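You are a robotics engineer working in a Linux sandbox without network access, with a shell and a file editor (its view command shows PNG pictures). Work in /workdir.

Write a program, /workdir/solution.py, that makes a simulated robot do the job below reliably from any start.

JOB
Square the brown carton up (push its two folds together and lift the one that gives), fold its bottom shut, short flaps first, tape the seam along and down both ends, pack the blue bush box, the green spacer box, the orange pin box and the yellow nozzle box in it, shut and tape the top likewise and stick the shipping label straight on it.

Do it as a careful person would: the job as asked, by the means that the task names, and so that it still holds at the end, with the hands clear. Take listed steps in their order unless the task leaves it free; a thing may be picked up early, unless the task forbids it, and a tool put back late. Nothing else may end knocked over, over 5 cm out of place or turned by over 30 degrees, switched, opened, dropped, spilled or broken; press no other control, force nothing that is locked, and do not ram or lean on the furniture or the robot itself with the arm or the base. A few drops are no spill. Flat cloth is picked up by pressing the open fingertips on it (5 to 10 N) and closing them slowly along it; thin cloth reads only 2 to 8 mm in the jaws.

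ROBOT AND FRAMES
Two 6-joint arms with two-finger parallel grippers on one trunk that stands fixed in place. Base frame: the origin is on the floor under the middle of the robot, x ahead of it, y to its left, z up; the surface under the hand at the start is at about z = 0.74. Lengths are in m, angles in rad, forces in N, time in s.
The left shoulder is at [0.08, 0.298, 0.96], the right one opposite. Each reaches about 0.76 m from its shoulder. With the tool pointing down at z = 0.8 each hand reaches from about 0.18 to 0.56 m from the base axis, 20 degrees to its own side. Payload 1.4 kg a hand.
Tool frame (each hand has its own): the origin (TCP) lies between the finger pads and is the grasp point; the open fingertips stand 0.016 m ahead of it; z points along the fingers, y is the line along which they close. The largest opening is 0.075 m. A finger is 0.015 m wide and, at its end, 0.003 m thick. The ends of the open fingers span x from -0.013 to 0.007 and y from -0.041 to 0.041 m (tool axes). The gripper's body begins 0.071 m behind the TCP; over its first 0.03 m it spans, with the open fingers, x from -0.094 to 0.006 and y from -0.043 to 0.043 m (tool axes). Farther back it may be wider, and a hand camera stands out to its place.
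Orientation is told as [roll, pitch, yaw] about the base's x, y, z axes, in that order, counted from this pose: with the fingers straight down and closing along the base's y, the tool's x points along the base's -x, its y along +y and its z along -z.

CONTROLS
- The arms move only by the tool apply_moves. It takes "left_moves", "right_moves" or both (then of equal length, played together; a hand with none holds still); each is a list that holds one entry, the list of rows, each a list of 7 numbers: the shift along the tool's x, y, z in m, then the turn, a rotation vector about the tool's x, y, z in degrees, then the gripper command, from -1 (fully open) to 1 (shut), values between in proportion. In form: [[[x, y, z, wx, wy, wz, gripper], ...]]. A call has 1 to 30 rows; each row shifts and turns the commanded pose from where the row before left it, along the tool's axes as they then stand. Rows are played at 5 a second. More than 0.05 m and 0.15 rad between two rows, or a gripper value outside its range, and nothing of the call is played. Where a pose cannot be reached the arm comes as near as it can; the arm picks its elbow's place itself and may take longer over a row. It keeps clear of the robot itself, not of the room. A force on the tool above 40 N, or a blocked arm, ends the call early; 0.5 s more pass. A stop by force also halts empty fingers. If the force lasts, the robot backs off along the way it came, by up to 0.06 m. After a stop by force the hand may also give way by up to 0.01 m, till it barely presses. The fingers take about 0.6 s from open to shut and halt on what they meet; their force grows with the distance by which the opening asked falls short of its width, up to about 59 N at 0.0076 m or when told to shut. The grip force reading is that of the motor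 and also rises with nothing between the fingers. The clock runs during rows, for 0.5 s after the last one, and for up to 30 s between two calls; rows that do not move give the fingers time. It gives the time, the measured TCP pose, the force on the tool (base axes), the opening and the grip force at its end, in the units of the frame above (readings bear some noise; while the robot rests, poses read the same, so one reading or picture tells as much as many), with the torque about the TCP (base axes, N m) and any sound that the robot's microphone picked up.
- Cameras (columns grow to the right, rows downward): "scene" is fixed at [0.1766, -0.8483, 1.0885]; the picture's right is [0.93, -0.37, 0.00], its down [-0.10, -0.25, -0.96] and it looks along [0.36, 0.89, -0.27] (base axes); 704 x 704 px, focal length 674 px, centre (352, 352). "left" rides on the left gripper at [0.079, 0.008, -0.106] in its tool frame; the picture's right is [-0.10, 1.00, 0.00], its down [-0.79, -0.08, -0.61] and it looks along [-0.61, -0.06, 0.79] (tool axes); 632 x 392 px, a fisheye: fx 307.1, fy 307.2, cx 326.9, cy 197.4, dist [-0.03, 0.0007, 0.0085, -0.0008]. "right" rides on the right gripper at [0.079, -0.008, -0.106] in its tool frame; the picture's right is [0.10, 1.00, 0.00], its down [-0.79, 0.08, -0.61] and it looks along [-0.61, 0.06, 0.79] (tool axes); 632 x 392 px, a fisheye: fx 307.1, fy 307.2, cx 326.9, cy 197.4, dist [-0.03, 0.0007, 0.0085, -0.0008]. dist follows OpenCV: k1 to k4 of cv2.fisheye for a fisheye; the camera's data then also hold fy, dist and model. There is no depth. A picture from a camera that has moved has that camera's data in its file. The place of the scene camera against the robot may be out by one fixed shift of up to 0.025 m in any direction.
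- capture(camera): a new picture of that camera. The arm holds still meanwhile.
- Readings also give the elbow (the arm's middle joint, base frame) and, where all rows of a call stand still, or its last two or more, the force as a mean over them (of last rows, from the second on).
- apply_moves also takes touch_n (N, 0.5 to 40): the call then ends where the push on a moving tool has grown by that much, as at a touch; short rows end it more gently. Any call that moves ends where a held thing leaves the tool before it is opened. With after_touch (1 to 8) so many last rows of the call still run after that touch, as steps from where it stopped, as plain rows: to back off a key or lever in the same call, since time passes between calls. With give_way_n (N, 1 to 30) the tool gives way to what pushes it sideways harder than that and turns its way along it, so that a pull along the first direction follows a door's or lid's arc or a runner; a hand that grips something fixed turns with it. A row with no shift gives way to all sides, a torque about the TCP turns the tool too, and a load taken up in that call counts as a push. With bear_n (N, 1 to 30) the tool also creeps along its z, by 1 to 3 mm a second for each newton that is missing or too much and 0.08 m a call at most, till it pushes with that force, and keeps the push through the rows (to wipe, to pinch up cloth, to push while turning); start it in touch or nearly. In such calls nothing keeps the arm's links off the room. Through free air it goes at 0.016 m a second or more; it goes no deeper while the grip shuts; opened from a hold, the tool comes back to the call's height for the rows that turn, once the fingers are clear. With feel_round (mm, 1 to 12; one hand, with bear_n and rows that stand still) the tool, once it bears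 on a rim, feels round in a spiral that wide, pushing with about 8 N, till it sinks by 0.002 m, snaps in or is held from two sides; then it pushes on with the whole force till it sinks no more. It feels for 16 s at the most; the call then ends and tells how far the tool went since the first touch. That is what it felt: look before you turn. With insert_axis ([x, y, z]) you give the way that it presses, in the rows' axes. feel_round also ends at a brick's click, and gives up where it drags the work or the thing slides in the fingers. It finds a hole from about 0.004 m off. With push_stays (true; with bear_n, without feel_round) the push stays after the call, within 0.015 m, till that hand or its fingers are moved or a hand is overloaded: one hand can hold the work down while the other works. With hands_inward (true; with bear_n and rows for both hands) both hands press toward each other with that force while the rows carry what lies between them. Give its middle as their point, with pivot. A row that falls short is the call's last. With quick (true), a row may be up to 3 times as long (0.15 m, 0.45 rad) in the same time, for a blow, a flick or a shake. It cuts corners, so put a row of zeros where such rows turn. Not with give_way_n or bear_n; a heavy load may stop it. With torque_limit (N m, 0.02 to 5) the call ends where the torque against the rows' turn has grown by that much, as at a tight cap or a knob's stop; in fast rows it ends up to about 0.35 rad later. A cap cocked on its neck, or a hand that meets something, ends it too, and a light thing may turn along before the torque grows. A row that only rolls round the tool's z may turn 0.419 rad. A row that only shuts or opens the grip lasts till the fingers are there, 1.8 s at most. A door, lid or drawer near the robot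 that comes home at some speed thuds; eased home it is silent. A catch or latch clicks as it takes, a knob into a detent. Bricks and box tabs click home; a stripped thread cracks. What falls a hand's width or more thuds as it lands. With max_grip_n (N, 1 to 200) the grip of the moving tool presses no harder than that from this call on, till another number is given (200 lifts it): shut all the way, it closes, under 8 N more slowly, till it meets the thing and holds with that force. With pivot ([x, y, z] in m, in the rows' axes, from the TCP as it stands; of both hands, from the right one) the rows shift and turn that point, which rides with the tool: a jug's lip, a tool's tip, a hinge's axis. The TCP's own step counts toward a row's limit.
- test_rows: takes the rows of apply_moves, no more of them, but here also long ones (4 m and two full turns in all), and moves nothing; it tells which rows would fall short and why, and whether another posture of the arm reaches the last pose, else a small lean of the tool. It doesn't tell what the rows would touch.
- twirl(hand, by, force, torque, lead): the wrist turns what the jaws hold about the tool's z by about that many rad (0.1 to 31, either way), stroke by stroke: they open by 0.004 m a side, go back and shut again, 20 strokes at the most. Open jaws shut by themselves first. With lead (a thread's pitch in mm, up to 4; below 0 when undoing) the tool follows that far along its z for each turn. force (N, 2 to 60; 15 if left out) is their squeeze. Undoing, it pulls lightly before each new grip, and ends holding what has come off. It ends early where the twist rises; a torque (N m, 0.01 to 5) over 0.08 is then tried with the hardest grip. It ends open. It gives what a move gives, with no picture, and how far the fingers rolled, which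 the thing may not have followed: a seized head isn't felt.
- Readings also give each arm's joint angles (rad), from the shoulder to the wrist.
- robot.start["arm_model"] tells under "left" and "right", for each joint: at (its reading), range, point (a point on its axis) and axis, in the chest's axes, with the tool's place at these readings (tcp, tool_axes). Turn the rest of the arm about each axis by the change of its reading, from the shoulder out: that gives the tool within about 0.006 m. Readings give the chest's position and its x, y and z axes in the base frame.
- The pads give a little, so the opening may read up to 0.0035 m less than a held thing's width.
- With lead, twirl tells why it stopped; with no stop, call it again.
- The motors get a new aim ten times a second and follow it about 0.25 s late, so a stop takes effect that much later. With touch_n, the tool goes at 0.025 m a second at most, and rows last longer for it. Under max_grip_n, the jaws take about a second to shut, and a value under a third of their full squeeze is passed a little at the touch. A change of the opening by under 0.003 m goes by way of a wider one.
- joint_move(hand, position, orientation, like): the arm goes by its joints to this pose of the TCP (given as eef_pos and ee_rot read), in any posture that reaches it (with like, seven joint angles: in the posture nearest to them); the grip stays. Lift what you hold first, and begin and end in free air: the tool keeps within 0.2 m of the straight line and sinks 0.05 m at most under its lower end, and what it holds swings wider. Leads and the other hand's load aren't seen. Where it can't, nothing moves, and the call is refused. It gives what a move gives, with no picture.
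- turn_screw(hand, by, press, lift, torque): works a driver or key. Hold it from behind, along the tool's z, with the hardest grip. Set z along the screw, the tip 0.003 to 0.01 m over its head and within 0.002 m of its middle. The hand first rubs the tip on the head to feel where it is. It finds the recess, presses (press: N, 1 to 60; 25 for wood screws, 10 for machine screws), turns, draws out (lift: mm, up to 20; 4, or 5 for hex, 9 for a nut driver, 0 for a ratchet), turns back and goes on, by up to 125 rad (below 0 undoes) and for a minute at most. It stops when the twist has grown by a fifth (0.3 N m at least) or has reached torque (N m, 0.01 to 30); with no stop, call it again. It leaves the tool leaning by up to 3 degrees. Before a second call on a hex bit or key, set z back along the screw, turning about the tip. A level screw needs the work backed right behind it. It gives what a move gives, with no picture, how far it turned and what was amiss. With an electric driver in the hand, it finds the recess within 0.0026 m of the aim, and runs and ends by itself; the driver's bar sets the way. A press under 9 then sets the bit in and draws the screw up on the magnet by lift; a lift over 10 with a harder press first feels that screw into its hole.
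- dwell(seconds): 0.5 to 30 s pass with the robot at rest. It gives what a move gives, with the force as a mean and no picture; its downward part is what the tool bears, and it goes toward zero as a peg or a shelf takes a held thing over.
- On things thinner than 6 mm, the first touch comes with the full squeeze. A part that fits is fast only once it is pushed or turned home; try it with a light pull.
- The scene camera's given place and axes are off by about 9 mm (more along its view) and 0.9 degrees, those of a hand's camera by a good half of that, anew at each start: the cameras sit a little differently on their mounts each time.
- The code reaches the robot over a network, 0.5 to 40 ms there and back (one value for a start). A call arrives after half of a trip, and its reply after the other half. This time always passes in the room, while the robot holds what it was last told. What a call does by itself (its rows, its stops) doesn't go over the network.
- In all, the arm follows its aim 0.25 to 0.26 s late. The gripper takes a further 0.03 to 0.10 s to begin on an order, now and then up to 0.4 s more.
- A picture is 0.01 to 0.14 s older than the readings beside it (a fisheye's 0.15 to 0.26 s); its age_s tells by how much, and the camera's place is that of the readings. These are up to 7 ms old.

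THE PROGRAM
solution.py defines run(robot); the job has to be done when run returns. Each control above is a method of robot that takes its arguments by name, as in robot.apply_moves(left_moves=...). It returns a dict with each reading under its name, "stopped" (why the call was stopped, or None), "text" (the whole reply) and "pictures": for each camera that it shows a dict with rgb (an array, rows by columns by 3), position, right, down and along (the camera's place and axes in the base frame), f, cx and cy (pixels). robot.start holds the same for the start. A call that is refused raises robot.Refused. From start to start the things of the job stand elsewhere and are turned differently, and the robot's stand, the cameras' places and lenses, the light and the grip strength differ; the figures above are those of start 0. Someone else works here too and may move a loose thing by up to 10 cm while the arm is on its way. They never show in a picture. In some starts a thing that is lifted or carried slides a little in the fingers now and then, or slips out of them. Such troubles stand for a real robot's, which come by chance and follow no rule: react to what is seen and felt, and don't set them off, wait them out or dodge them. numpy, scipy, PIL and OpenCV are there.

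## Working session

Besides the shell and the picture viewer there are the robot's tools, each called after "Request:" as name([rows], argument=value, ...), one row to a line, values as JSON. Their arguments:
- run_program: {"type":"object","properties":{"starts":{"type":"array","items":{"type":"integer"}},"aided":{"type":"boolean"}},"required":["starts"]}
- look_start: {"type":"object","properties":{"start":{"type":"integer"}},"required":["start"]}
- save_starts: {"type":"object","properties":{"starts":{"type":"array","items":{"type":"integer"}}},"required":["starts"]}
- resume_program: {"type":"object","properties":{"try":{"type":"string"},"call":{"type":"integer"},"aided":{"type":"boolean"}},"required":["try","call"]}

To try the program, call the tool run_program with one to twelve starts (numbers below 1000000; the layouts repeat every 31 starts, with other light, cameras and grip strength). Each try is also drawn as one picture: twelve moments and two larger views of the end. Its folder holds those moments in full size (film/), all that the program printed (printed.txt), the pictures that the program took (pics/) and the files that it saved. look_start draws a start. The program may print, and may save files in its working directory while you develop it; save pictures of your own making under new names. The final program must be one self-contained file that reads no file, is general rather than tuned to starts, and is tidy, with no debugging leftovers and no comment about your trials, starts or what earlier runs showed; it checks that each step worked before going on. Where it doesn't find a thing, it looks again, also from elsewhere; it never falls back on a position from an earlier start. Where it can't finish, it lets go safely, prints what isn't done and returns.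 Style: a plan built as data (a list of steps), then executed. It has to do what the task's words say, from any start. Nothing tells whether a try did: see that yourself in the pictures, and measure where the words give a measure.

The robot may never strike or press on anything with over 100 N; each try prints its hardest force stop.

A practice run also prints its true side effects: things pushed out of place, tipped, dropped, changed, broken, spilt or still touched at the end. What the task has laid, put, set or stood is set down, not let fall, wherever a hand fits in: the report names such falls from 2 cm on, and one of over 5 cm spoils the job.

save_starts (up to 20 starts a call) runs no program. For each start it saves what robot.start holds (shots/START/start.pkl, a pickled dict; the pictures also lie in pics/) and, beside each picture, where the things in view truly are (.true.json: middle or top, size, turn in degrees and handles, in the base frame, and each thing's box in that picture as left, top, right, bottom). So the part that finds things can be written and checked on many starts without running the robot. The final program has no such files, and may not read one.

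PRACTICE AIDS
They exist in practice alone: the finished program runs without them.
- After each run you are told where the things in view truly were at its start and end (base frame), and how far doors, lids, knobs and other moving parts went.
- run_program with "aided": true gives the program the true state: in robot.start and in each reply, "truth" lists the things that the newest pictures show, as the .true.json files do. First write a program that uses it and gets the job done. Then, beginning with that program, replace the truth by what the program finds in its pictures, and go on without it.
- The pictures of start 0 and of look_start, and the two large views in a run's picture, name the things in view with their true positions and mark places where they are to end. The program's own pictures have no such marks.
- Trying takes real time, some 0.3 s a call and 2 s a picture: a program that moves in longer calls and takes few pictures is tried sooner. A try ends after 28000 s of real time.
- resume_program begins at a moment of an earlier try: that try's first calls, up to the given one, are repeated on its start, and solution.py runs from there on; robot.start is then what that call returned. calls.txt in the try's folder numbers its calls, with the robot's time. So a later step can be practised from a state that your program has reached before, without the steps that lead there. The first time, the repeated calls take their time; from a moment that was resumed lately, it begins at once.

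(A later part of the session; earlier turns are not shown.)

```bash
cd /workdir && cat src/j_flaps.py && cat src/z_plan.py && ls && wc -l src/*
```

```text
HOLD = (-0.098, 82)
FOLDING = (-8, 4, 16, 27, 36, 43, 46, 48, 56, 66, 77, 88, 100)
CREASING = ((-0.063, -0.018, 22), (-0.073, -0.035, 18), (-0.085, -0.048, 13), (-0.096, -0.053, 8))


def pinch(carton, along, lean, angle=0.0, side=1):
    """The fingers on the top edge of a long flap (side 1: the left one) that is folded in by `angle`."""
    pose = Pose((along, side * (HALF_SHORT - BOARD / 2), 0.076), hanging(0, lean))
    return carton @ pose.turned(EX, side * angle, (0, side * SHORT / 2, BOARD))


def flap_contact(angle, radius):
    """How far inward of its hinge and above it a fingertip lies on the outside of a flap."""
    return radius * sin(angle) - 0.0065 * cos(angle), radius * cos(angle) + 0.004 * sin(angle)


def on_near_flap(carton, angle):
    inward, z = flap_contact(angle, 0.061)
    return carton @ fingertip(vec(inward - LONG / 2, -0.008, z), hanging(0, 30))


def on_far_flap(carton, angle, radius=0.066):
    """The right fingertip ends near the hinge, where the flap presses on it hard enough to keep the carton from sliding."""
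    inward, z = flap_contact(angle, np.interp(angle, (0, 45, 90), (radius - 0.004, radius, 0.04)))
    point, tilt = vec(LONG / 2 - inward, -0.008, z), turn(EY, np.interp(angle, (20, 70), (0, 6)))
    leans = np.arange(27, np.interp(angle, (30, 80), (50, 36)))
    return first_in_reach("right", [carton @ fingertip(point, tilt @ hanging(85, lean)) for lean in leans], 0.2)


def on_right_flap(carton, angle):
    inward, z = flap_contact(angle, np.interp(angle, (45, 90), (0.064, 0.055)))
    return carton @ fingertip(vec(-0.02, inward - SHORT / 2, BOARD + z), turn(EX, 45) @ hanging(0, 10))


def straddle(carton, z=0.009, y=0.0, along=-0.09):
    """The open left hand astride the near end of the seam."""
    return carton @ fingertip(vec(along, y, z), hanging(0, np.interp(carton.p[2], (0.84, 0.92), (35, 55))))


def on_near_wall(carton, off, z=-0.008):
    return straddle(carton, z, -0.008, -HALF_LONG - off)


def take_flap(job, along, lean, side=1):
    """Pinch a long flap with the left hand."""
    arms, bench = job.arms, job.bench
    for _ in range(4):
        planned = bench.standing
        job.travel("left", pinch(planned, along, lean, 0, side).moved(0.05 * EZ), 0.045)
        find_carton(job)
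        if planned.apart(bench.standing)[0] < 0.02:
            pose = pinch(bench.standing, along, lean, bench.flaps[2 + side], side)
            arms.play([{"left": pose.moved(0.04 * EZ)}, {"left": pose}, {"left_gap": 0.0, "rows": 4}], speed=0.1)
            if 0.001 < arms.width("left") < 0.007:
                return
            arms.play([{"left_gap": 0.045, "rows": 3}, {"left": pose.moved(0.05 * EZ)}])
    raise Failed("the carton's flap cannot be pinched")


def steer(job):
    """Lead the open carton by a flap to where it is worked on."""
    arms, bench = job.arms, job.bench
    for _ in range(6):
        start = bench.standing
        goal = placed(*bench.work.p[:2], bench.work.yaw, start.p[2])
        if np.all(np.less(start.apart(goal), (0.015, 0.09))):
            return

        def track(grip):
            return [pinch(bench.standing.toward(goal, share), *grip[:2], 0, grip[2]) for share in np.linspace(0, 1, 7)]

        grips = [(along, lean, side) for side in (1, -1) for along in (-0.04, -0.075) for lean in (25, 40, 55, 10)]
        grip = best_of("left", grips, lambda g: [pose.moved(0.02 * EZ) for pose in track(g)], bench.fixtures(), enough=0.015)[1]
        job.travel("right", resting("right"))
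        take_flap(job, *grip)
        way = track(grip)
        arms.play([{"left": pose} for pose in way] + [{"left_gap": 0.045, "rows": 3}, {"left": way[-1].moved(0.05 * EZ)}],
                  speed=0.1, spin=30)
        bench.stand(goal, bench.flaps)
        find_carton(job)
    raise Failed("the carton cannot be brought to its place")


def has_folded(job, hand, angles):
    """Whether the fingertips have got in over the end wall, rather than pushed the carton away."""
    find_carton(job, angles, free=())
    along, _, z = job.bench.standing.inv() @ job.arms.pose(hand) @ TIP
    return abs(along) < LONG / 2 - 0.02 and z < 0.02


def break_near_flap(job):
    """Fold it once, while the right hand backs the far one near its hinge; it then springs back only half way."""
    arms, bench = job.arms, job.bench
    planned = bench.standing
    job.travel_both({"left": on_near_flap(planned, -30).moved(0.03 * EZ), "right": on_far_flap(planned, -25).moved(0.05 * EZ)}, 0.0)
    find_carton(job)
    carton = bench.standing
    legs = [{"left": on_near_flap(carton, angle), "right": on_far_flap(carton, min(2 * angle, 8), 0.032)} for angle in (-25, *FOLDING)]
    if planned.apart(carton)[0] > 0.02 or arms.follow(legs, speed=0.08):
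        return False
    arms.go("left", *(on_near_flap(carton, angle) for angle in (75, 50, 15)), speed=0.12)
    bench.flaps = (SPRING_BACK, *bench.flaps[1:])
    return True


def fold_far_flap(job):
    """Fold it with the right hand, which stays on it, while the left hand backs the near wall."""
    arms, bench = job.arms, job.bench
    planned, before_wall = bench.standing, partial(on_near_wall, off=0.04, z=0.05)
    arms.play([{"left": before_wall(planned), "right": on_far_flap(planned, -25).moved(0.03 * EZ)}], speed=0.12)
    find_carton(job)
    carton = bench.standing
    legs = [{"left": on_near_wall(carton, 0.025 if angle < -10 else 0.003), "right": on_far_flap(carton, angle)}
            for angle in (-25, *FOLDING)]
    if planned.apart(carton)[0] > 0.025 or arms.follow(legs, speed=0.08):
        return False
    arms.go("left", on_near_wall(carton, 0.025), before_wall(carton), speed=0.12)
    return has_folded(job, "right", (bench.flaps[0], 0, 95, 0))


def crease_near_flap(job):
    """Bend it right in, so that it stays down, while the right hand holds the carton by the far one."""
    arms, carton = job.arms, job.bench.standing
    over = [{"left": on_near_flap(carton, angle)} for angle in (0, 25, 45, 58, 70, 83, 96)]
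    if arms.follow(over, speed=0.08) or not has_folded(job, "left", (90, 0, 90, 0)):
        return False
    down = [{"left": job.bench.standing @ fingertip(vec(along, 0.005, z), hanging(0, lean))} for along, z, lean in CREASING]
    return not (arms.follow(down + [{**down[-1], "rows": 30}], 5.0, speed=0.08)
                or arms.play(down[::-1] + [{"left": on_near_flap(carton, 96).moved(carton.R @ vec(-0.015, 0.02, 0.11))}], speed=0.1))


def fold_right_flap(job):
    """Trap the short flaps under the left one, which frees the right hand to fold the right one."""
    arms, bench = job.arms, job.bench
    arms.go("left", pinch(bench.standing, *HOLD).moved(0.045 * EZ), gap=0.045)
    find_carton(job, (95, 0, 90, 0), free=())
    hold, push = partial(pinch, bench.standing, *HOLD), partial(on_right_flap, bench.standing)

    def is_blocked(*angles):
        return any(arms.follow([{"left": hold(angle)}], speed=0.1) or arms.width("left") > 0.0065 for angle in angles)

    return not (arms.play([{"left": hold().moved(0.04 * EZ)}, {"left": hold()}, {"left_gap": 0.0, "rows": 4}], speed=0.1)
                or is_blocked(10, 20, 28, 28)
                or arms.go("right", arms.pose("right").moved(0.115 * EZ), push(-30).moved(0.06 * EZ), push(-25), speed=0.12)
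                or is_blocked(38, 48, 56)
                or arms.follow([{"left": hold(np.interp(angle, (20, 50), (56, 34))), "right": push(angle)}
                                for angle in (0, 10, 20, 30, 45, 60, 75, 90)], speed=0.08)
                or arms.go("right", loaded("right", push(92), -10 * EZ)))


def fold_left_flap(job):
    """Fold the left flap with the open left hand, which then stays on both."""
    arms, bench, carton = job.arms, job.bench, job.bench.standing
    held, pushed = pinch(carton, *HOLD, 30), on_right_flap(carton, 90)
    contacts = [flap_contact(angle, 0.05) for angle in (10, 30, 45, 58, 68, 76, 82, 85, 86)]
    if (arms.play([{"left": held}, {"left_gap": 0.03, "rows": 2}, {"left": held.ahead(-0.04).moved(0.01 * EZ)},
                   {"left": straddle(carton, 0.125, 0.03)}, {"left_gap": OPENING, "rows": 2}], speed=0.1)
            or arms.follow([{"left": straddle(carton, BOARD + z, 0.049 - inward)} for inward, z in contacts], speed=0.1)):
        return False
    arms.bear("left", straddle(carton), -14 * EZ)
    arms.go("right", pushed, pushed.moved(carton.R @ vec(0, -0.04, 0.06)))
    return is_held_shut(job)


def is_held_shut(job):
    job.bench.stand(job.bench.standing, SHUT)
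    find_carton(job, SHUT, SPRUNG[-1], step_back=1, free=("right",))
    return min(job.bench.flaps[1::2]) > 75


def press_long_flaps(job):
    """Press down both long flaps, which have been folded before, with the open left hand."""
    arms, bench = job.arms, job.bench
    job.travel("left", straddle(bench.standing, FLAP * cos(min(bench.flaps[1::2])) + 0.04), OPENING)
    find_carton(job, free=("right",))
    heights = np.arange(0.014, FLAP * cos(min(bench.flaps[1::2])) + 0.03, 0.012)[::-1]
    if arms.follow([{"left": straddle(bench.standing, z)} for z in heights], speed=0.08):
        return False
    arms.bear("left", straddle(bench.standing), -14 * EZ)
    return is_held_shut(job)


def fold_flaps(job):
    """Fold the flaps in from however they stand, till the left hand holds them shut; begins anew where a part fails."""
    arms, bench = job.arms, job.bench
    for _ in range(8):
        parts = (press_long_flaps,)
        if min(bench.flaps[1::2]) < 30:
            parts = (break_near_flap, fold_far_flap, crease_near_flap, fold_right_flap, fold_left_flap)
            steer(job)
        if all(part(job) for part in parts):
            return
        arms.play([{"left_gap": max(arms.gap["left"], 0.02), "rows": 2}])
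        for h in HANDS:
            arms.go(h, arms.pose(h).moved((bench.standing.p[2] + 0.105 - (arms.pose(h) @ TIP)[2]) * EZ), speed=0.1)
        find_carton(job, *SPRUNG, step_back=1)
    raise Failed("the flaps do not fold")


PLAN = [
    ("look the table over", survey),
    ("make room for the carton", make_room),
    ("square the carton up", square_up),
    ("stand it bottom up", stand_bottom_up),
    ("bring it to the working place", steer),
    ("fold the bottom shut", fold_flaps),
    ("tape the bottom", tape_seam),
    ("turn the carton over", turn_over),
    ("bring it to the working place again", steer),
    ("pack the blue bush box", pack, "blue"),
    ("pack the green spacer box", pack, "green"),
    ("pack the orange pin box", pack, "orange"),
    ("pack the yellow nozzle box", pack, "yellow"),
    ("fold the top shut", fold_flaps),
    ("tape the top", tape_seam),
    ("put the tape gun back", return_gun),
    ("stick the label on", stick_label),
    ("take the hands clear", stand_clear),
]


def run(robot):
    job = Job(robot)
    for number, (_, step, *details) in enumerate(PLAN):
        try:
            step(job, *details)
        except (Failed, robot.Refused) as trouble:
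            print(f"Stopped: {trouble}.")
            print("Not done: " + "; ".join(title for title, *_ in PLAN[number:]) + ".")
            with suppress(Failed, robot.Refused):
                stand_clear(job)
            return
    print("Done.")
__pycache__
anch.pk
b1.py
b2.py
b3.py
b4.py
b5.py
b6.py
b7.py
benches.pk
build.sh
camerr.pk
dev.py
e.py
ed.py
fl.sh
g.py
h.py
k1.py
lay.png
lay.py
lay2.py
layouts.pk
lf.sh
lg.sh
m.png
m1.png
m2.png
matches.pk
mont.py
o1.txt
o2.txt
old
old2
p1.py
p2.py
p3.py
p4.py
p5.py
p6.py
p7.py
parked.pk
pics
rows.pk
runs
s1.py
s2.py
s3.py
s4.py
shots
sim.py
solution.py
src
start0
t.py
t3.py
t4.py
t5.py
tr.py
tz.py
v.sh
z.png
   349 src/a_motion.py
   102 src/b_camera.py
   232 src/c_fit.py
   136 src/d_things.py
    70 src/e_poses.py
   175 src/f_bench.py
   186 src/g_job.py
   110 src/h_boxes.py
   324 src/i_carton.py
   199 src/j_flaps.py
   193 src/k_tape.py
    46 src/l_pack.py
   172 src/m_label.py
    36 src/z_plan.py
  2330 total
```

```bash
cd /workdir && cat fl.sh lg.sh v.sh build.sh; cat dev.py; cat solution.py; ls old old2
```

```text
#!/bin/bash
RUN=$1 W=300 ./lg.sh $2 $3 | grep -v "^   fit.*a0.[345]" | grep -v " :78 " | sed -E 's/c\[[-0-9 ]*\] t[0-9]+ //; s/ 9[12][0-9]\] y/] y/; s/ w[0-9.]+//g; s/( -?[0-9]+){4}\] a/] a/; s/ [a-z]tf=-?[0-9]+//g; s/ :[0-9]+ / /' | awk '/fit/{f=$0;next} {if(f)print f; f=""; print}' | cut -c1-${W:-150}
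#!/bin/bash
# lg.sh [from] [to] : compact log of latest run (RUN= prefix)
d=$(ls -d /workdir/runs/* | tail -1); [ -n "$RUN" ] && d=$(ls -d /workdir/runs/$RUN*|head -1)
awk -v a=${1:-0} -v b=${2:-9999} '/^#/{n=substr($1,2)+0} n>=a && n<=b' $d/log.txt | grep -v " left$\| right$\| scene$" | grep -v "${SKIP:-XXXX}" | sed -E 's/ t[0-9]+ [a-z_<>]+:[0-9]+>/ /; s/\.0([], ])/\1/g; s/, / /g; s/w0 //g; s/ [a-z]bf=90//g; s/ [a-z_]*:([0-9]+) / :\1 /' | cut -c1-${W:-170}
#!/bin/bash
# v.sh cols width crop glob... (latest run)
d=$(ls -d /workdir/runs/* | tail -1); [ -n "$RUN" ] && d=$(ls -d /workdir/runs/$RUN*); cd $d
rm -f /workdir/m.png; c=$1; w=$2; crop=$3; shift 3; fs=""
for g in "$@"; do for f in $g; do if [[ $f == *scene* && $crop != - ]]; then fs="$fs $f@$crop"; else fs="$fs $f"; fi; done; done
python3 /workdir/mont.py $c $w $fs
#!/bin/bash
cd /workdir; cat src/*.py > final.py; python3 -m py_compile final.py && cp final.py solution.py; wc solution.py
import glob, os, sys, time, pickle, traceback, shutil
SRC=os.environ.get('SRC','/workdir/src')
_text=''
for _f in sorted(glob.glob(SRC+'/*.py')):
    _t=open(_f).read(); _text+=_t; exec(compile(_t, _f, 'exec'))
del run
np.set_printoptions(precision=3,suppress=True,linewidth=170)
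mm=lambda v:'['+' '.join('%d'%round(1000*x) for x in np.ravel(v))+']'
rd=lambda v:'['+' '.join('%d'%round(x) for x in np.ravel(v))+']'
def draw(im,v,pts,col=(0,255,0),s=1,closed=False,pose=None):
    pts=np.array(pts,float)
    if closed: pts=np.vstack([pts,pts[:1]])
    P=np.vstack([np.linspace(a,b,12) for a,b in zip(pts[:-1],pts[1:])])
    uv=(v.project(P,pose)+.5)*s-.5
    cv2.polylines(im,[np.round(np.clip(uv,-5000,5000)*8).astype(np.int32)],False,col,1,cv2.LINE_AA,3)
def canvas(v,s=1): return cv2.resize(np.ascontiguousarray(v.rgb[...,::-1]),None,fx=s,fy=s,interpolation=cv2.INTER_CUBIC)
def overlay(v,shapes,s=1):
    im=canvas(v,s); h=cv2.resize(v.hidden.astype(np.uint8),im.shape[1::-1])>0; im[h]=im[h]*.7
    for sh in shapes:
        if sh.carrier and not len(sh.values) and sh.carrier!=v.name: continue
        C=sh.build(sh.values); C=v.tools[sh.carrier]@C if sh.carrier else C
        for c,F in sh.parts:
            for f in F: draw(im,v,C[list(f)],s=s,closed=True)
    return im
class Proxy:
    def __init__(s,robot): s.robot,s.start,s.Refused,s.n,s.t=robot,robot.start,robot.Refused,0,robot.start['t']; s.T={}; s.now={}; s.job=None; s.note(robot.start); s.log=open('log.txt','w',1)
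    def note(s,r):
        s.t=r.get('t',s.t)
        if r.get('truth'): s.now={x['name']:x for x in r['truth']}; s.T.update(s.now)
    def __getattr__(s,name):
        def call(**k):
            r=getattr(s.robot,name)(**k); s.n+=1; s.note(r)
            who=[f for f in traceback.extract_stack()[:-1] if '/src' in f.filename and 'a_motion' not in f.filename and 'c_fit' not in f.filename or f.filename.endswith('solution.py')]
            o='#%d t%.0f %s'%(s.n,s.t,'>'.join('%s:%d'%(f.name,f.lineno) for f in who[-2:]))
            if name=='capture': r['pictures'][k['camera']]['call']=s.n; s.log.write(o+' '+k['camera']+'\n'); return r
            notes=[l[:130] for l in r['text'].split('\n') if not l.startswith(('left_','right_','t:','chest','stops so')) and 'joints allow' not in l]
            if [x for x in notes if x not in('heard: rip','heard: snap') and 'as much as was asked' not in x]: print('  NOTE',o,*notes)
            for h in HANDS:
                if h+'_moves' in k: o+=' |%s %s F%s w%.1f'%(h[0],mm(r[h+'_eef_pos']),rd(r[h+'_contact_force']),1000*r[h+'_gripper_width'])
            s.log.write(o+' '+carton_text(s.now)+' '.join(notes)+'\n')
            return r
        return call
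def carton_text(T):
    o=''
    for n,x in T.items():
        if n=='brown carton inside': o+='in%s y%s '%(mm(x['top']),x['yaw'])
        elif n=='brown carton': o+='c%s t%s '%(mm(x['centre']),x['tilt'])
    return o+' '.join('%s=%.0f'%(''.join(w[0] for w in n.split()[2:]),x['now']) for n,x in sorted(T.items()) if 'now' in x and (abs(x['now'])>2 or 'right wall' in n) and 'left wall' not in n and 'back wall' not in n)
R=None; DRAWN={}
_view=Sight.view
def view(self,name,picture):
    v=_view(self,name,picture); v.call=picture.get('call',0)
    if R:
        pickle.dump(dict(name=name,pic=picture,T=R.now,last={k:x for k,x in self.arms.last.items() if k not in('pictures','truth')},errors=self.errors,white=self.white),open('v%03d.pkl'%v.call,'wb'))
        DRAWN[v.call]=(v,{})
    return v
Sight.view=view
_fit=Sight.fit
def fit(self,views,shapes,*a,**k):
    _fit(self,views,shapes,*a,**k)
    if R:
        for v in views:
            for sh in shapes: DRAWN.setdefault(v.call,(v,{}))[1][str(sh.parts)[:40]+str(sh.carrier)]=sh
        if max(sh.agreement for sh in shapes)>.3: R.log.write('   fit '+' '.join('%s %s %s a%.2f n%d'%(sh.parts[0][0],mm(sh.values[:2]),np.round(sh.values[2:],3 if sh.carrier else 0).tolist(),sh.agreement,sh.sought) for sh in shapes if len(sh.values))+'\n')
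Sight.fit=fit
def flush():
    for c,(v,sh) in DRAWN.items(): cv2.imwrite('o%03d_%s.png'%(c,v.name),overlay(v,sh.values()))
    DRAWN.clear()
def save(job,i):
    a=job.arms; r,l=a.robot,a.last; a.robot=None; a.last={k:x for k,x in l.items() if k not in('pictures','truth')}
    pickle.dump((job,i,R.n,R.T),open('state_%02d_%d_%.1f.pk'%(i,R.n,R.t),'wb')); a.robot,a.last=r,l
def begin(robot,state=None):
    global R
    R=Proxy(robot); i=0
    if robot.start['t']>1:
        best=None
        for f in sorted(glob.glob('/workdir/runs/*/state_*.pk')):
            if abs(float(f.split('_')[-1][:-3])-robot.start['t'])<8:
                x=pickle.load(open(f,'rb')); e=sum(np.abs(vec(*x[0].arms.last[h+'_eef_pos'])-robot.start[h+'_eef_pos']).sum() for h in HANDS)+.002*abs(float(f.split('_')[-1][:-3])-robot.start['t'])
                if best is None or e<=best[0]: best=(e,f,x)
        job,i,R.n,T=best[2]; R.T={**T,**R.T}; print('from',best[1][14:],'%.4f'%best[0]); job.arms.robot=R; job.arms.last=robot.start
    else: job=Job(R)
    R.job=job; return job,i
def harness(robot,last=99,after=None):
    job,i=begin(robot)
    try:
        for i in range(i,min(last+1,len(PLAN))):
            title,step,*a=PLAN[i]; R.log.write('== %d %s\n'%(i,title)); step(job,*a); flush()
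            job.arms.last=R.dwell(seconds=.5); save(job,i+1); print('%d#%d'%(i,R.n),end=' ')
        if after: after(job,R)
        if last==99: lab(job,'DONE')
    except Failed as e: print('FAILED',i,'#%d'%R.n,e)
    except Exception: print(traceback.format_exc()[-900:])
    flush()
def report(job,name):
    B=job.bench
    if name=='survey': return 'edge %.2f end %.2f bin%s sq%s %d w%s'%(B.edge,B.end,mm(B.bin.p[:2]),mm(B.squaring.p[:2]),round(B.squaring.yaw),mm(B.work.p[:2]))
    return carton_text(R.now) if name!='make_room' else ''
def state(run,i):
    return pickle.load(open(glob.glob('/workdir/runs/%s*/state_%02d_*'%(run,i))[0],'rb'))
def loadview(f):
    d=pickle.load(open(f,'rb'))
    class X: start=dict(d['last'],pictures={})
    S=Sight(Arms(X)); S.white=d['white']; S.errors=d['errors']; S.arms.offsets={h:S.errors[S.SLOTS[h]][:6] for h in HANDS}
    return S.view(d['name'],d['pic']),S,d['T']
def show(job,tag='',frame=None,hands=HANDS,at=TIP):
    A=job.arms; F=frame or Pose(); o='%s #%d'%(tag,R.n)
    for h in hands:
        m=A.pose(h); p=at[h] if isinstance(at,dict) else at
        o+=' |%s %s r%s F%s'%(h[0],mm(F.inv()@(m@p)),rd(F.R.T@np.degrees(rotvec(m.R@A.aim(h).R.T))),rd(F.R.T@A.force(h)))
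    print(o,carton_text(R.now))
def mark(job,i):
    job.arms.last=R.dwell(seconds=.5); save(job,i); print('mark #%d'%R.n)
def snap(job,*cams): job.sight.look(*(cams or ['scene'])); flush()
def ang(n):
    v=[x['now'] for k,x in R.now.items() if k.endswith(n)]
    return v[0] if v else None
FINE={}
_play=Arms.play
def play(self,legs,**k):
    names=[f.name for f in traceback.extract_stack()]
    hit=[n for n in names if n in FINE]
    if not hit or 'swing' in names: return _play(self,legs,**k)
    for leg in legs:
        r=_play(self,[leg],**k)
        if FINE[hit[-1]]: snap(R.job,*FINE[hit[-1]].split())
        if r: return r
Arms.play=play
_begin=begin
def begin(robot):
    job,i=_begin(robot)
    vars(job.bench).setdefault('flaps',OPEN)
    for k,v in vars(Bench()).items(): vars(job.bench).setdefault(k,v)
    return job,i
def true_gun(A,gr):
    x=[x for x in A.last['truth'] if 'gun' in x['name']][0]; G=A.pose('right')@gr.inv()
    def mk(v): return Pose(G.p+v[:3],Rotation.from_rotvec(v[3:]).as_matrix()@G.R)
    def f(v):
        g=mk(v); r=[(g@vec(.0934,.017,0)-x['centre'])/.0003,[(np.degrees(np.arccos(g.R[2,2]))-x['tilt'])/.3,wrap(g.yaw-x['yaw'])/.3*min(1,3*np.hypot(*g.R[:2,0]))],v[:3]/.01,v[3:]/.03]
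        if 'handles' in x: r.append((g.p-x['handles'][0])/.0003)
        return np.concatenate(r)
    return mk(least_squares(f,np.zeros(6)).x)
def gs(job,t=''):
    A=job.arms; K=job.bench.standing; gr=TAPING_GRIP
    f=lambda g:'%s s%.0f h%.0f t%.0f'%(mm(g@ROLLER),np.degrees(np.arcsin(g.R[2,2])),np.degrees(np.arcsin(g.R[0,2])),np.degrees(np.arctan2(g.R[0,0],-g.R[2,0])))
    try: tr=f(K.inv()@true_gun(A,gr))
    except Exception: tr='?'
    c=R.now.get('brown carton')
    o='%s r%s true%s c%s %s'%(t,mm(K.inv()@A.pose('right')@gr.inv()@ROLLER),tr,mm(K.inv()@vec(*c['centre'])) if c else '',A.heard)
    q=arm_posture('right',A.pose('right'))[0]; J=twists('right',q); P=A.pose('right'); g=P@gr.inv()
    tau=STIFFNESS*(arm_posture('right',A.aim('right'))[0]-q)-J@np.r_[GUN_WEIGHT,np.cross(g@GUN_MIDDLE-P.p,GUN_WEIGHT)]
    M=J[:,:3]+np.cross(J[:,3:],g@ROLLER-P.p); w=vec(1,1,1,8,8,8)[:,None]; o+=' E'+rd(K.R.T@np.linalg.lstsq(M*w,tau*w[:,0],rcond=None)[0])
    open('gun.txt','a').write(o+'\n')
def trace_gun():
    _go=Arms.go
    def go(self,hand,*a,**k):
        r=_go(self,hand,*a,**k)
        if 'roll_tape' in [f.name for f in traceback.extract_stack()]: gs(R.job,str(R.n))
        return r
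    Arms.go=go
_tc=tape_contrast
def tape_contrast(*a):
    r=_tc(*a)
    if R: R.log.write(('%.2f'%r if r is not None else '-')+(' ' if a[2] is not SEAM[-1][0] else ' contrast\n'))
    return r
def lab(job,t=''):
    x=R.now.get('shipping label'); K=job.bench.standing
    print(t,R.n,x and '%s %s %s y%.1f t%s %s'%(mm(x['centre']),mm(K.inv()@vec(*x['centre'])),mm(x['size']),wrap(x['yaw']+90-K.yaw,180),x['tilt'],x['foot_top_z']),'tip',mm(K.inv()@job.arms.pose('left')@TIP),'w%.1f'%(1000*job.arms.width('left')),job.arms.heard)
import sys; sys.path.insert(0,'/workdir')
from dev import *
def run(robot): harness(robot,last=5)
old:
a_motion_v1.py
c1.py
c2.py
c3.py
c4.py
c5.py
c6.py
c7.py
kin0.py
t1.py
t2.py
t4.py
t5.py
t6.py

old2:
dev.py
g.py
k1.py
p1.py
solution.py
t3.py
```

```bash
cd /workdir && cat src/a_motion.py
```

```text
from contextlib import suppress
from functools import lru_cache, partial
from itertools import islice, product

import cv2
import numpy as np
from scipy import ndimage
from scipy.optimize import least_squares
from scipy.spatial.transform import Rotation

HANDS = ("left", "right")
SIDE = {"left": 1.0, "right": -1.0}
TABLE = 0.74
EX, EY, EZ = np.eye(3)
DOWN = np.diag([-1.0, 1.0, -1.0])
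OPENING = 0.075
WRIST = np.array([-0.044, 0.0, -0.1663])
UPPER_ARM, FOREARM, WRIST_LINK, BEND = 0.264, 0.2522, 0.074, 0.24
JOINT_RANGE = np.array([[-2.58, 2.58], [-1.536, 2.059], [0.035, 3.054],
                        [-1.536, 1.536], [0.035, 3.107], [-2.059, 2.059]])
STIFFNESS = np.array([325.0, 320.0, 320.0, 13.5, 13.5, 11.0])
TIP = np.array([0.0, 0.0, 0.016])
CAMERA = np.array([0.079, 0.0, -0.106])


class Failed(Exception):
    """A step could not be done."""


def vec(*values):
    return np.array(values, float)


def unit(v):
    v = np.asarray(v, float)
    return v / np.linalg.norm(v)


def turn(axis, degrees):
    return cv2.Rodrigues(unit(axis) * np.radians(degrees))[0]


def sin(degrees):
    return np.sin(np.radians(degrees))


def cos(degrees):
    return np.cos(np.radians(degrees))


def rotvec(matrix):
    return Rotation.from_matrix(matrix).as_rotvec()


def wrap(degrees, period=360.0):
    return (degrees + period / 2) % period - period / 2


class Pose:
    """A rigid placement; `a @ b` chains placements or maps points."""

    def __init__(self, p=(0, 0, 0), R=None):
        self.p = np.array(p, float)
        self.R = np.eye(3) if R is None else np.array(R, float)

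    def __matmul__(self, other):
        if isinstance(other, Pose):
            return Pose(self.p + self.R @ other.p, self.R @ other.R)
        return np.asarray(other, float) @ self.R.T + self.p

    def inv(self):
        return Pose(-self.R.T @ self.p, self.R.T)

    def moved(self, shift):
        return Pose(self.p + shift, self.R)

    def ahead(self, distance):
        return self.moved(self.R[:, 2] * distance)

    def turned(self, axis, degrees, about=None):
        about = self.p if about is None else np.asarray(about, float)
        R = turn(axis, degrees)
        return Pose(about + R @ (self.p - about), R @ self.R)

    def toward(self, other, share):
        step = Rotation.from_rotvec(share * rotvec(self.R.T @ other.R)).as_matrix()
        return Pose(self.p + share * (other.p - self.p), self.R @ step)

    def apart(self, other):
        return np.linalg.norm(other.p - self.p), np.linalg.norm(rotvec(self.R.T @ other.R))

    @property
    def yaw(self):
        return np.degrees(np.arctan2(self.R[1, 0], self.R[0, 0]))


def tool_axes(along, closing):
    """Tool orientation with the fingers pointing `along` and tool y near `closing`."""
    z = unit(along)
    y = unit(np.asarray(closing, float) - z * np.dot(closing, z))
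    return np.column_stack([np.cross(y, z), y, z])


def hanging(yaw=0.0, lean=0.0):
    """Fingers down, tips leaning ahead by `lean`, the whole turned by `yaw`."""
    return turn(EZ, yaw) @ turn(EY, -lean) @ DOWN


def shoulder(hand):
    return vec(0.06, 0.3 * SIDE[hand], 0.96)


def bearing(hand, point):
    d = np.asarray(point)[:2] - shoulder(hand)[:2]
    return np.degrees(np.arctan2(d[1], d[0]))


def arm_posture(hand, pose):
    """Joint angles, room left to the nearest joint end (rad) and the arm's joint points."""
    wrist = pose @ WRIST
    d = wrist - shoulder(hand)
    azimuth = np.arctan2(d[1], d[0])
    out = vec(np.cos(azimuth), np.sin(azimuth), 0)
    across = vec(-out[1], out[0], 0)
    z = pose.R[:, 2]
    swing = np.arcsin(np.clip(z @ across, -1, 1))
    pitch = np.arctan2(z[2], z @ out)
    link = out * np.cos(pitch) + EZ * np.sin(pitch)
    normal = np.cross(across, link)
    roll = np.arctan2(np.cross(normal, pose.R[:, 0]) @ z, normal @ pose.R[:, 0])
    root = shoulder(hand) + 0.02 * out
    end = wrist - WRIST_LINK * link
    r, h = (end - root) @ out, (end - root)[2]
    cosine = (r * r + h * h - UPPER_ARM ** 2 - FOREARM ** 2) / (2 * UPPER_ARM * FOREARM)
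    elbow = np.arccos(np.clip(cosine, -1, 1))
    rise = np.arctan2(h, r) + np.arctan2(FOREARM * np.sin(elbow), UPPER_ARM + FOREARM * np.cos(elbow))
    q = vec(-SIDE[hand] * azimuth, np.pi / 2 - rise, elbow + BEND, rise - elbow - pitch - BEND,
            np.pi / 2 + SIDE[hand] * swing, -SIDE[hand] * roll)
    room = min(np.min(q - JOINT_RANGE[:, 0]), np.min(JOINT_RANGE[:, 1] - q), 2.0 * (0.985 - cosine))
    joints = [root, root + UPPER_ARM * (out * np.cos(rise) + EZ * np.sin(rise)), end, wrist]
    return q, room, joints


def arm_pose(hand, q):
    """The tool pose at the given joint angles."""
    lean = np.degrees(np.pi - q[1] - q[2] - q[3])
    R = hanging(np.degrees(-SIDE[hand] * q[0]), lean)
    out = turn(EZ, np.degrees(-SIDE[hand] * q[0])) @ EX
    wrist = shoulder(hand) + 0.02 * out + WRIST_LINK * R[:, 2]
    for length, rise in ((UPPER_ARM, np.pi / 2 - q[1]), (FOREARM, np.pi / 2 - q[1] - q[2] + BEND)):
        wrist += length * (out * np.cos(rise) + EZ * np.sin(rise))
    R = R @ turn(EX, -SIDE[hand] * np.degrees(q[4] - np.pi / 2)) @ turn(EZ, -SIDE[hand] * np.degrees(q[5]))
    return Pose(wrist - R @ WRIST, R)


def joint_room(hand, pose):
    return arm_posture(hand, pose)[1]


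def first_in_reach(hand, poses, room):
    """The first pose that leaves the joints so much room, else the one that leaves most."""
    return max(poses, key=lambda pose: min(joint_room(hand, pose), room))


def twists(hand, q):
    """How the tool shifts and turns with each joint."""
    pose = arm_pose(hand, q)
    others = [arm_pose(hand, q + step) for step in 1e-5 * np.eye(6)]
    return np.array([np.r_[other.p - pose.p, rotvec(other.R @ pose.R.T)] for other in others]) / 1e-5


def reachable_angles(hand, pose, offsets=0.0):
    """Joint readings for the pose, turned as little as need be about the fingertips."""
    q = arm_posture(hand, pose)[0]
    low, high = JOINT_RANGE[:, 0] + vec(0.02, 0.02, 0.51, 0.02, 0.02, 0.02), JOINT_RANGE[:, 1] - 0.02
    if np.all((q - offsets > low) & (q - offsets < high)):
        return q - offsets

    def misses(angles):
        other = arm_pose(hand, angles + offsets)
        return np.r_[other @ TIP - pose @ TIP, 0.03 * rotvec(pose.R.T @ other.R)]

    return least_squares(misses, np.clip(q - offsets, low + 0.01, high - 0.01), bounds=(low, high), max_nfev=15).x


def loaded(hand, pose, force, at=None, moment=(0, 0, 0)):
    """The pose to command so that the soft arm stands at `pose` while it exerts a force at a point."""
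    q = reachable_angles(hand, pose)
    lever = (pose @ TIP if at is None else at) - pose.p
    return arm_pose(hand, q + twists(hand, q) @ np.r_[force, np.cross(lever, force) + moment] / STIFFNESS)


def fingertip(point, axes, across=0.0):
    """The tool pose that puts the fingers' end, `across` off their middle, on a point."""
    return Pose(point - axes @ (TIP + across * EY), axes)


def chain(start, end, count):
    return np.linspace(start, end, count)


@lru_cache(maxsize=64)
def gripper_balls(gap):
    """Balls (x, y, z, radius in tool axes) that fill the gripper and its camera."""
    balls = [chain((-0.044, 0, -0.10, 0.031), (-0.044, 0, -0.166, 0.033), 4),
             chain((-0.01, 0, -0.135, 0.008), (0.07, 0, -0.128, 0.008), 6), [(0.09, 0, -0.118, 0.017)]]
    balls += [chain((-0.08, y, -0.071, 0.015), (-0.008, y, -0.071, 0.015), 4) for y in (-0.03, 0, 0.03)]
    for side in (-1, 1):
        for x, z, r in ((-0.002, 0.013, 0.003), (-0.007, 0.004, 0.004), (0.001, 0.004, 0.004), (-0.012, -0.008, 0.005),
                        (0, -0.008, 0.006), (-0.025, -0.023, 0.007), (-0.003, -0.024, 0.009), (-0.005, -0.043, 0.012),
                        (-0.04, -0.04, 0.01), (-0.065, -0.05, 0.008), (-0.086, -0.055, 0.008)):
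            balls.append([(x, side * (gap / 2 + r), z, r)])
    return np.vstack(balls)


def carried(pose, balls):
    return np.c_[pose @ balls[:, :3], balls[:, 3]]


def arm_balls(hand, pose, gap):
    """Balls (base frame) that fill the whole arm."""
    root, elbow, end, wrist = arm_posture(hand, pose)[2]
    motor = unit(np.cross(wrist - end, np.cross(EZ, root - shoulder(hand))))
    bend = unit(np.cross(end - elbow, np.cross(EZ, root - shoulder(hand))))
    links = ((wrist, end, 0.036, 3), (wrist + 0.04 * motor, wrist + 0.07 * motor, 0.034, 2),
             (end, elbow + 0.06 * bend, 0.036, 8), (elbow, root, 0.042, 7))
    return np.vstack([carried(pose, gripper_balls(gap))] + [chain((*a, r), (*b, r), n) for a, b, r, n in links])


def ball_gap(some, others):
    return np.min(np.linalg.norm(some[:, None, :3] - others[:, :3], axis=2) - some[:, None, 3] - others[:, 3])


def body_gap(hand, pose, balls):
    """How far balls that ride with the tool keep from the shoulders and their own upper arm."""
    root, elbow, *_ = arm_posture(hand, pose)[2]
    body = [chain((*root, 0.06), (*elbow, 0.05), 6), chain((0.05, -0.3, 0.94, 0.08), (0.05, 0.3, 0.94, 0.08), 2)]
    return ball_gap(carried(pose, balls), np.vstack(body))


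class Arms:
    """Turns true tool poses into the rows that the robot plays, allowing for the joints' offsets."""

    def __init__(self, robot):
        self.robot = robot
        self.last = robot.start
        self.offsets = {h: np.zeros(6) for h in HANDS}
        self.sent = {h: self.reading(h) for h in HANDS}
        self.gap = {h: self.width(h) for h in HANDS}
        self.heard = ""

    def reading(self, hand):
        R = Rotation.from_euler("xyz", self.last[hand + "_ee_rot"]).as_matrix()
        return Pose(self.last[hand + "_eef_pos"], R @ DOWN)

    def corrected(self, hand, pose):
        return arm_pose(hand, arm_posture(hand, pose)[0] + self.offsets[hand])

    def pose(self, hand):
        return self.corrected(hand, self.reading(hand))

    def aim(self, hand):
        return self.corrected(hand, self.sent[hand])

    def width(self, hand):
        return self.last[hand + "_gripper_width"]

    def force(self, hand):
        return np.array(self.last.get(hand + "_mean force", self.last[hand + "_contact_force"]))

    def play(self, legs, speed=0.2, spin=40.0, **options):
        """Each leg names a pose and/or a gap ("left_gap") per hand, and may set speed, spin or rows.

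        Returns why the move ended early, or None."""
        hands = [h for h in HANDS if any(h in leg or h + "_gap" in leg for leg in legs)]
        at, gap = {h: self.aim(h) for h in hands}, dict(self.gap)
        track = []
        for leg in legs:
            count = leg.get("rows", 1)
            for h in hands:
                far, angle = at[h].apart(leg.get(h, at[h]))
                count = max(count, far / min(0.046, leg.get("speed", speed) / 5),
                            angle / min(0.14, np.radians(leg.get("spin", spin)) / 5))
                gap[h] = leg.get(h + "_gap", gap[h])
            for share in np.linspace(0, 1, int(np.ceil(count - 1e-6)) + 1)[1:]:
                poses = {h: arm_pose(h, reachable_angles(h, at[h].toward(leg.get(h, at[h]), share), self.offsets[h]))
                         for h in hands}
                before = track[-1][0] if track else self.sent
                parts = 1 + int(max(np.max(before[h].apart(poses[h]) / vec(0.0495, 0.149)) for h in hands))
                track += [({h: before[h].toward(poses[h], (i + 1) / parts) for h in hands}, dict(gap))
                          for i in range(parts)]
            at = {h: leg.get(h, at[h]) for h in hands}
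        self.heard = ""
        for first in range(0, len(track), 30):
            rows, sent = {h: [] for h in hands}, dict(self.sent)
            for poses, gaps in track[first:first + 30]:
                for h in hands:
                    step = sent[h].inv() @ poses[h]
                    grip = float(np.clip(1 - 2 * gaps[h] / OPENING, -1, 1))
                    rows[h].append([*step.p.tolist(), *np.degrees(rotvec(step.R)).tolist(), grip])
                    sent[h], self.gap[h] = poses[h], gaps[h]
            self.last = self.robot.apply_moves(**{h + "_moves": [rows[h]] for h in hands}, **options)
            self.sent = sent
            self.heard += " ".join(line for line in self.last["text"].splitlines() if "heard" in line)
            if self.last["stopped"] or "out of reach" in self.last["text"]:
                self.sent.update({h: self.reading(h) for h in hands})
                return self.last["stopped"] or "out of reach"
        return None

    def go(self, hand, *poses, gap=None, **options):
        legs = [{hand: pose} for pose in poses]
        if gap is not None:
            legs[0][hand + "_gap"] = gap
        return self.play(legs, **options)

    def lag(self, hand, pose):
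        return np.linalg.norm(self.pose(hand) @ TIP - pose @ TIP)

    def follow(self, legs, force=9.0, **options):
        """Play the legs one by one, each time aiming further by what the arms gave way, up to about `force`."""
        most = force * vec(0.5, 0.6, 0.4, 0.24, 0.18, 0.1) / STIFFNESS
        for leg in legs:
            further = {}
            for h in set(HANDS) & set(leg):
                give = arm_posture(h, self.aim(h))[0] - arm_posture(h, self.pose(h))[0]
                give[3] += np.sum((give - np.clip(give, -most, most))[1:3])
                further[h] = arm_pose(h, reachable_angles(h, leg[h]) + np.clip(0.9 * give, -most, most))
            trouble = self.play([{**leg, **further}], **options)
            if trouble or any(self.lag(h, leg[h]) > 0.025 for h in further):
                return trouble or "held up"
        return None

    def bear(self, hand, pose, force):
        """Press with a force on a surface that lies about where the pose has the fingertips."""
        self.go(hand, pose, loaded(hand, pose, 0.6 * force), speed=0.08)
        met = pose.moved(unit(force) * (unit(force) @ (self.pose(hand) @ TIP - pose @ TIP)))
        self.go(hand, loaded(hand, met, force), speed=0.08)
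        return met

    def swing(self, *goals, **options):
        """Free move through the given legs along straight lines in joint space."""
        at, legs = {h: arm_posture(h, self.aim(h))[0] for h in HANDS}, []
        for goal in goals:
            ends = {h: reachable_angles(h, goal[h]) for h in HANDS if h in goal}
            count = 1 + int(max(np.abs(q - at[h]).max() for h, q in ends.items()) / 0.1)
            legs += [{**goal, **{h: arm_pose(h, at[h] + (q - at[h]) * (i + 1) / count) for h, q in ends.items()}}
                     for i in range(count)]
            at.update(ends)
        return self.play(legs, speed=0.3, spin=42.0, **options)
```

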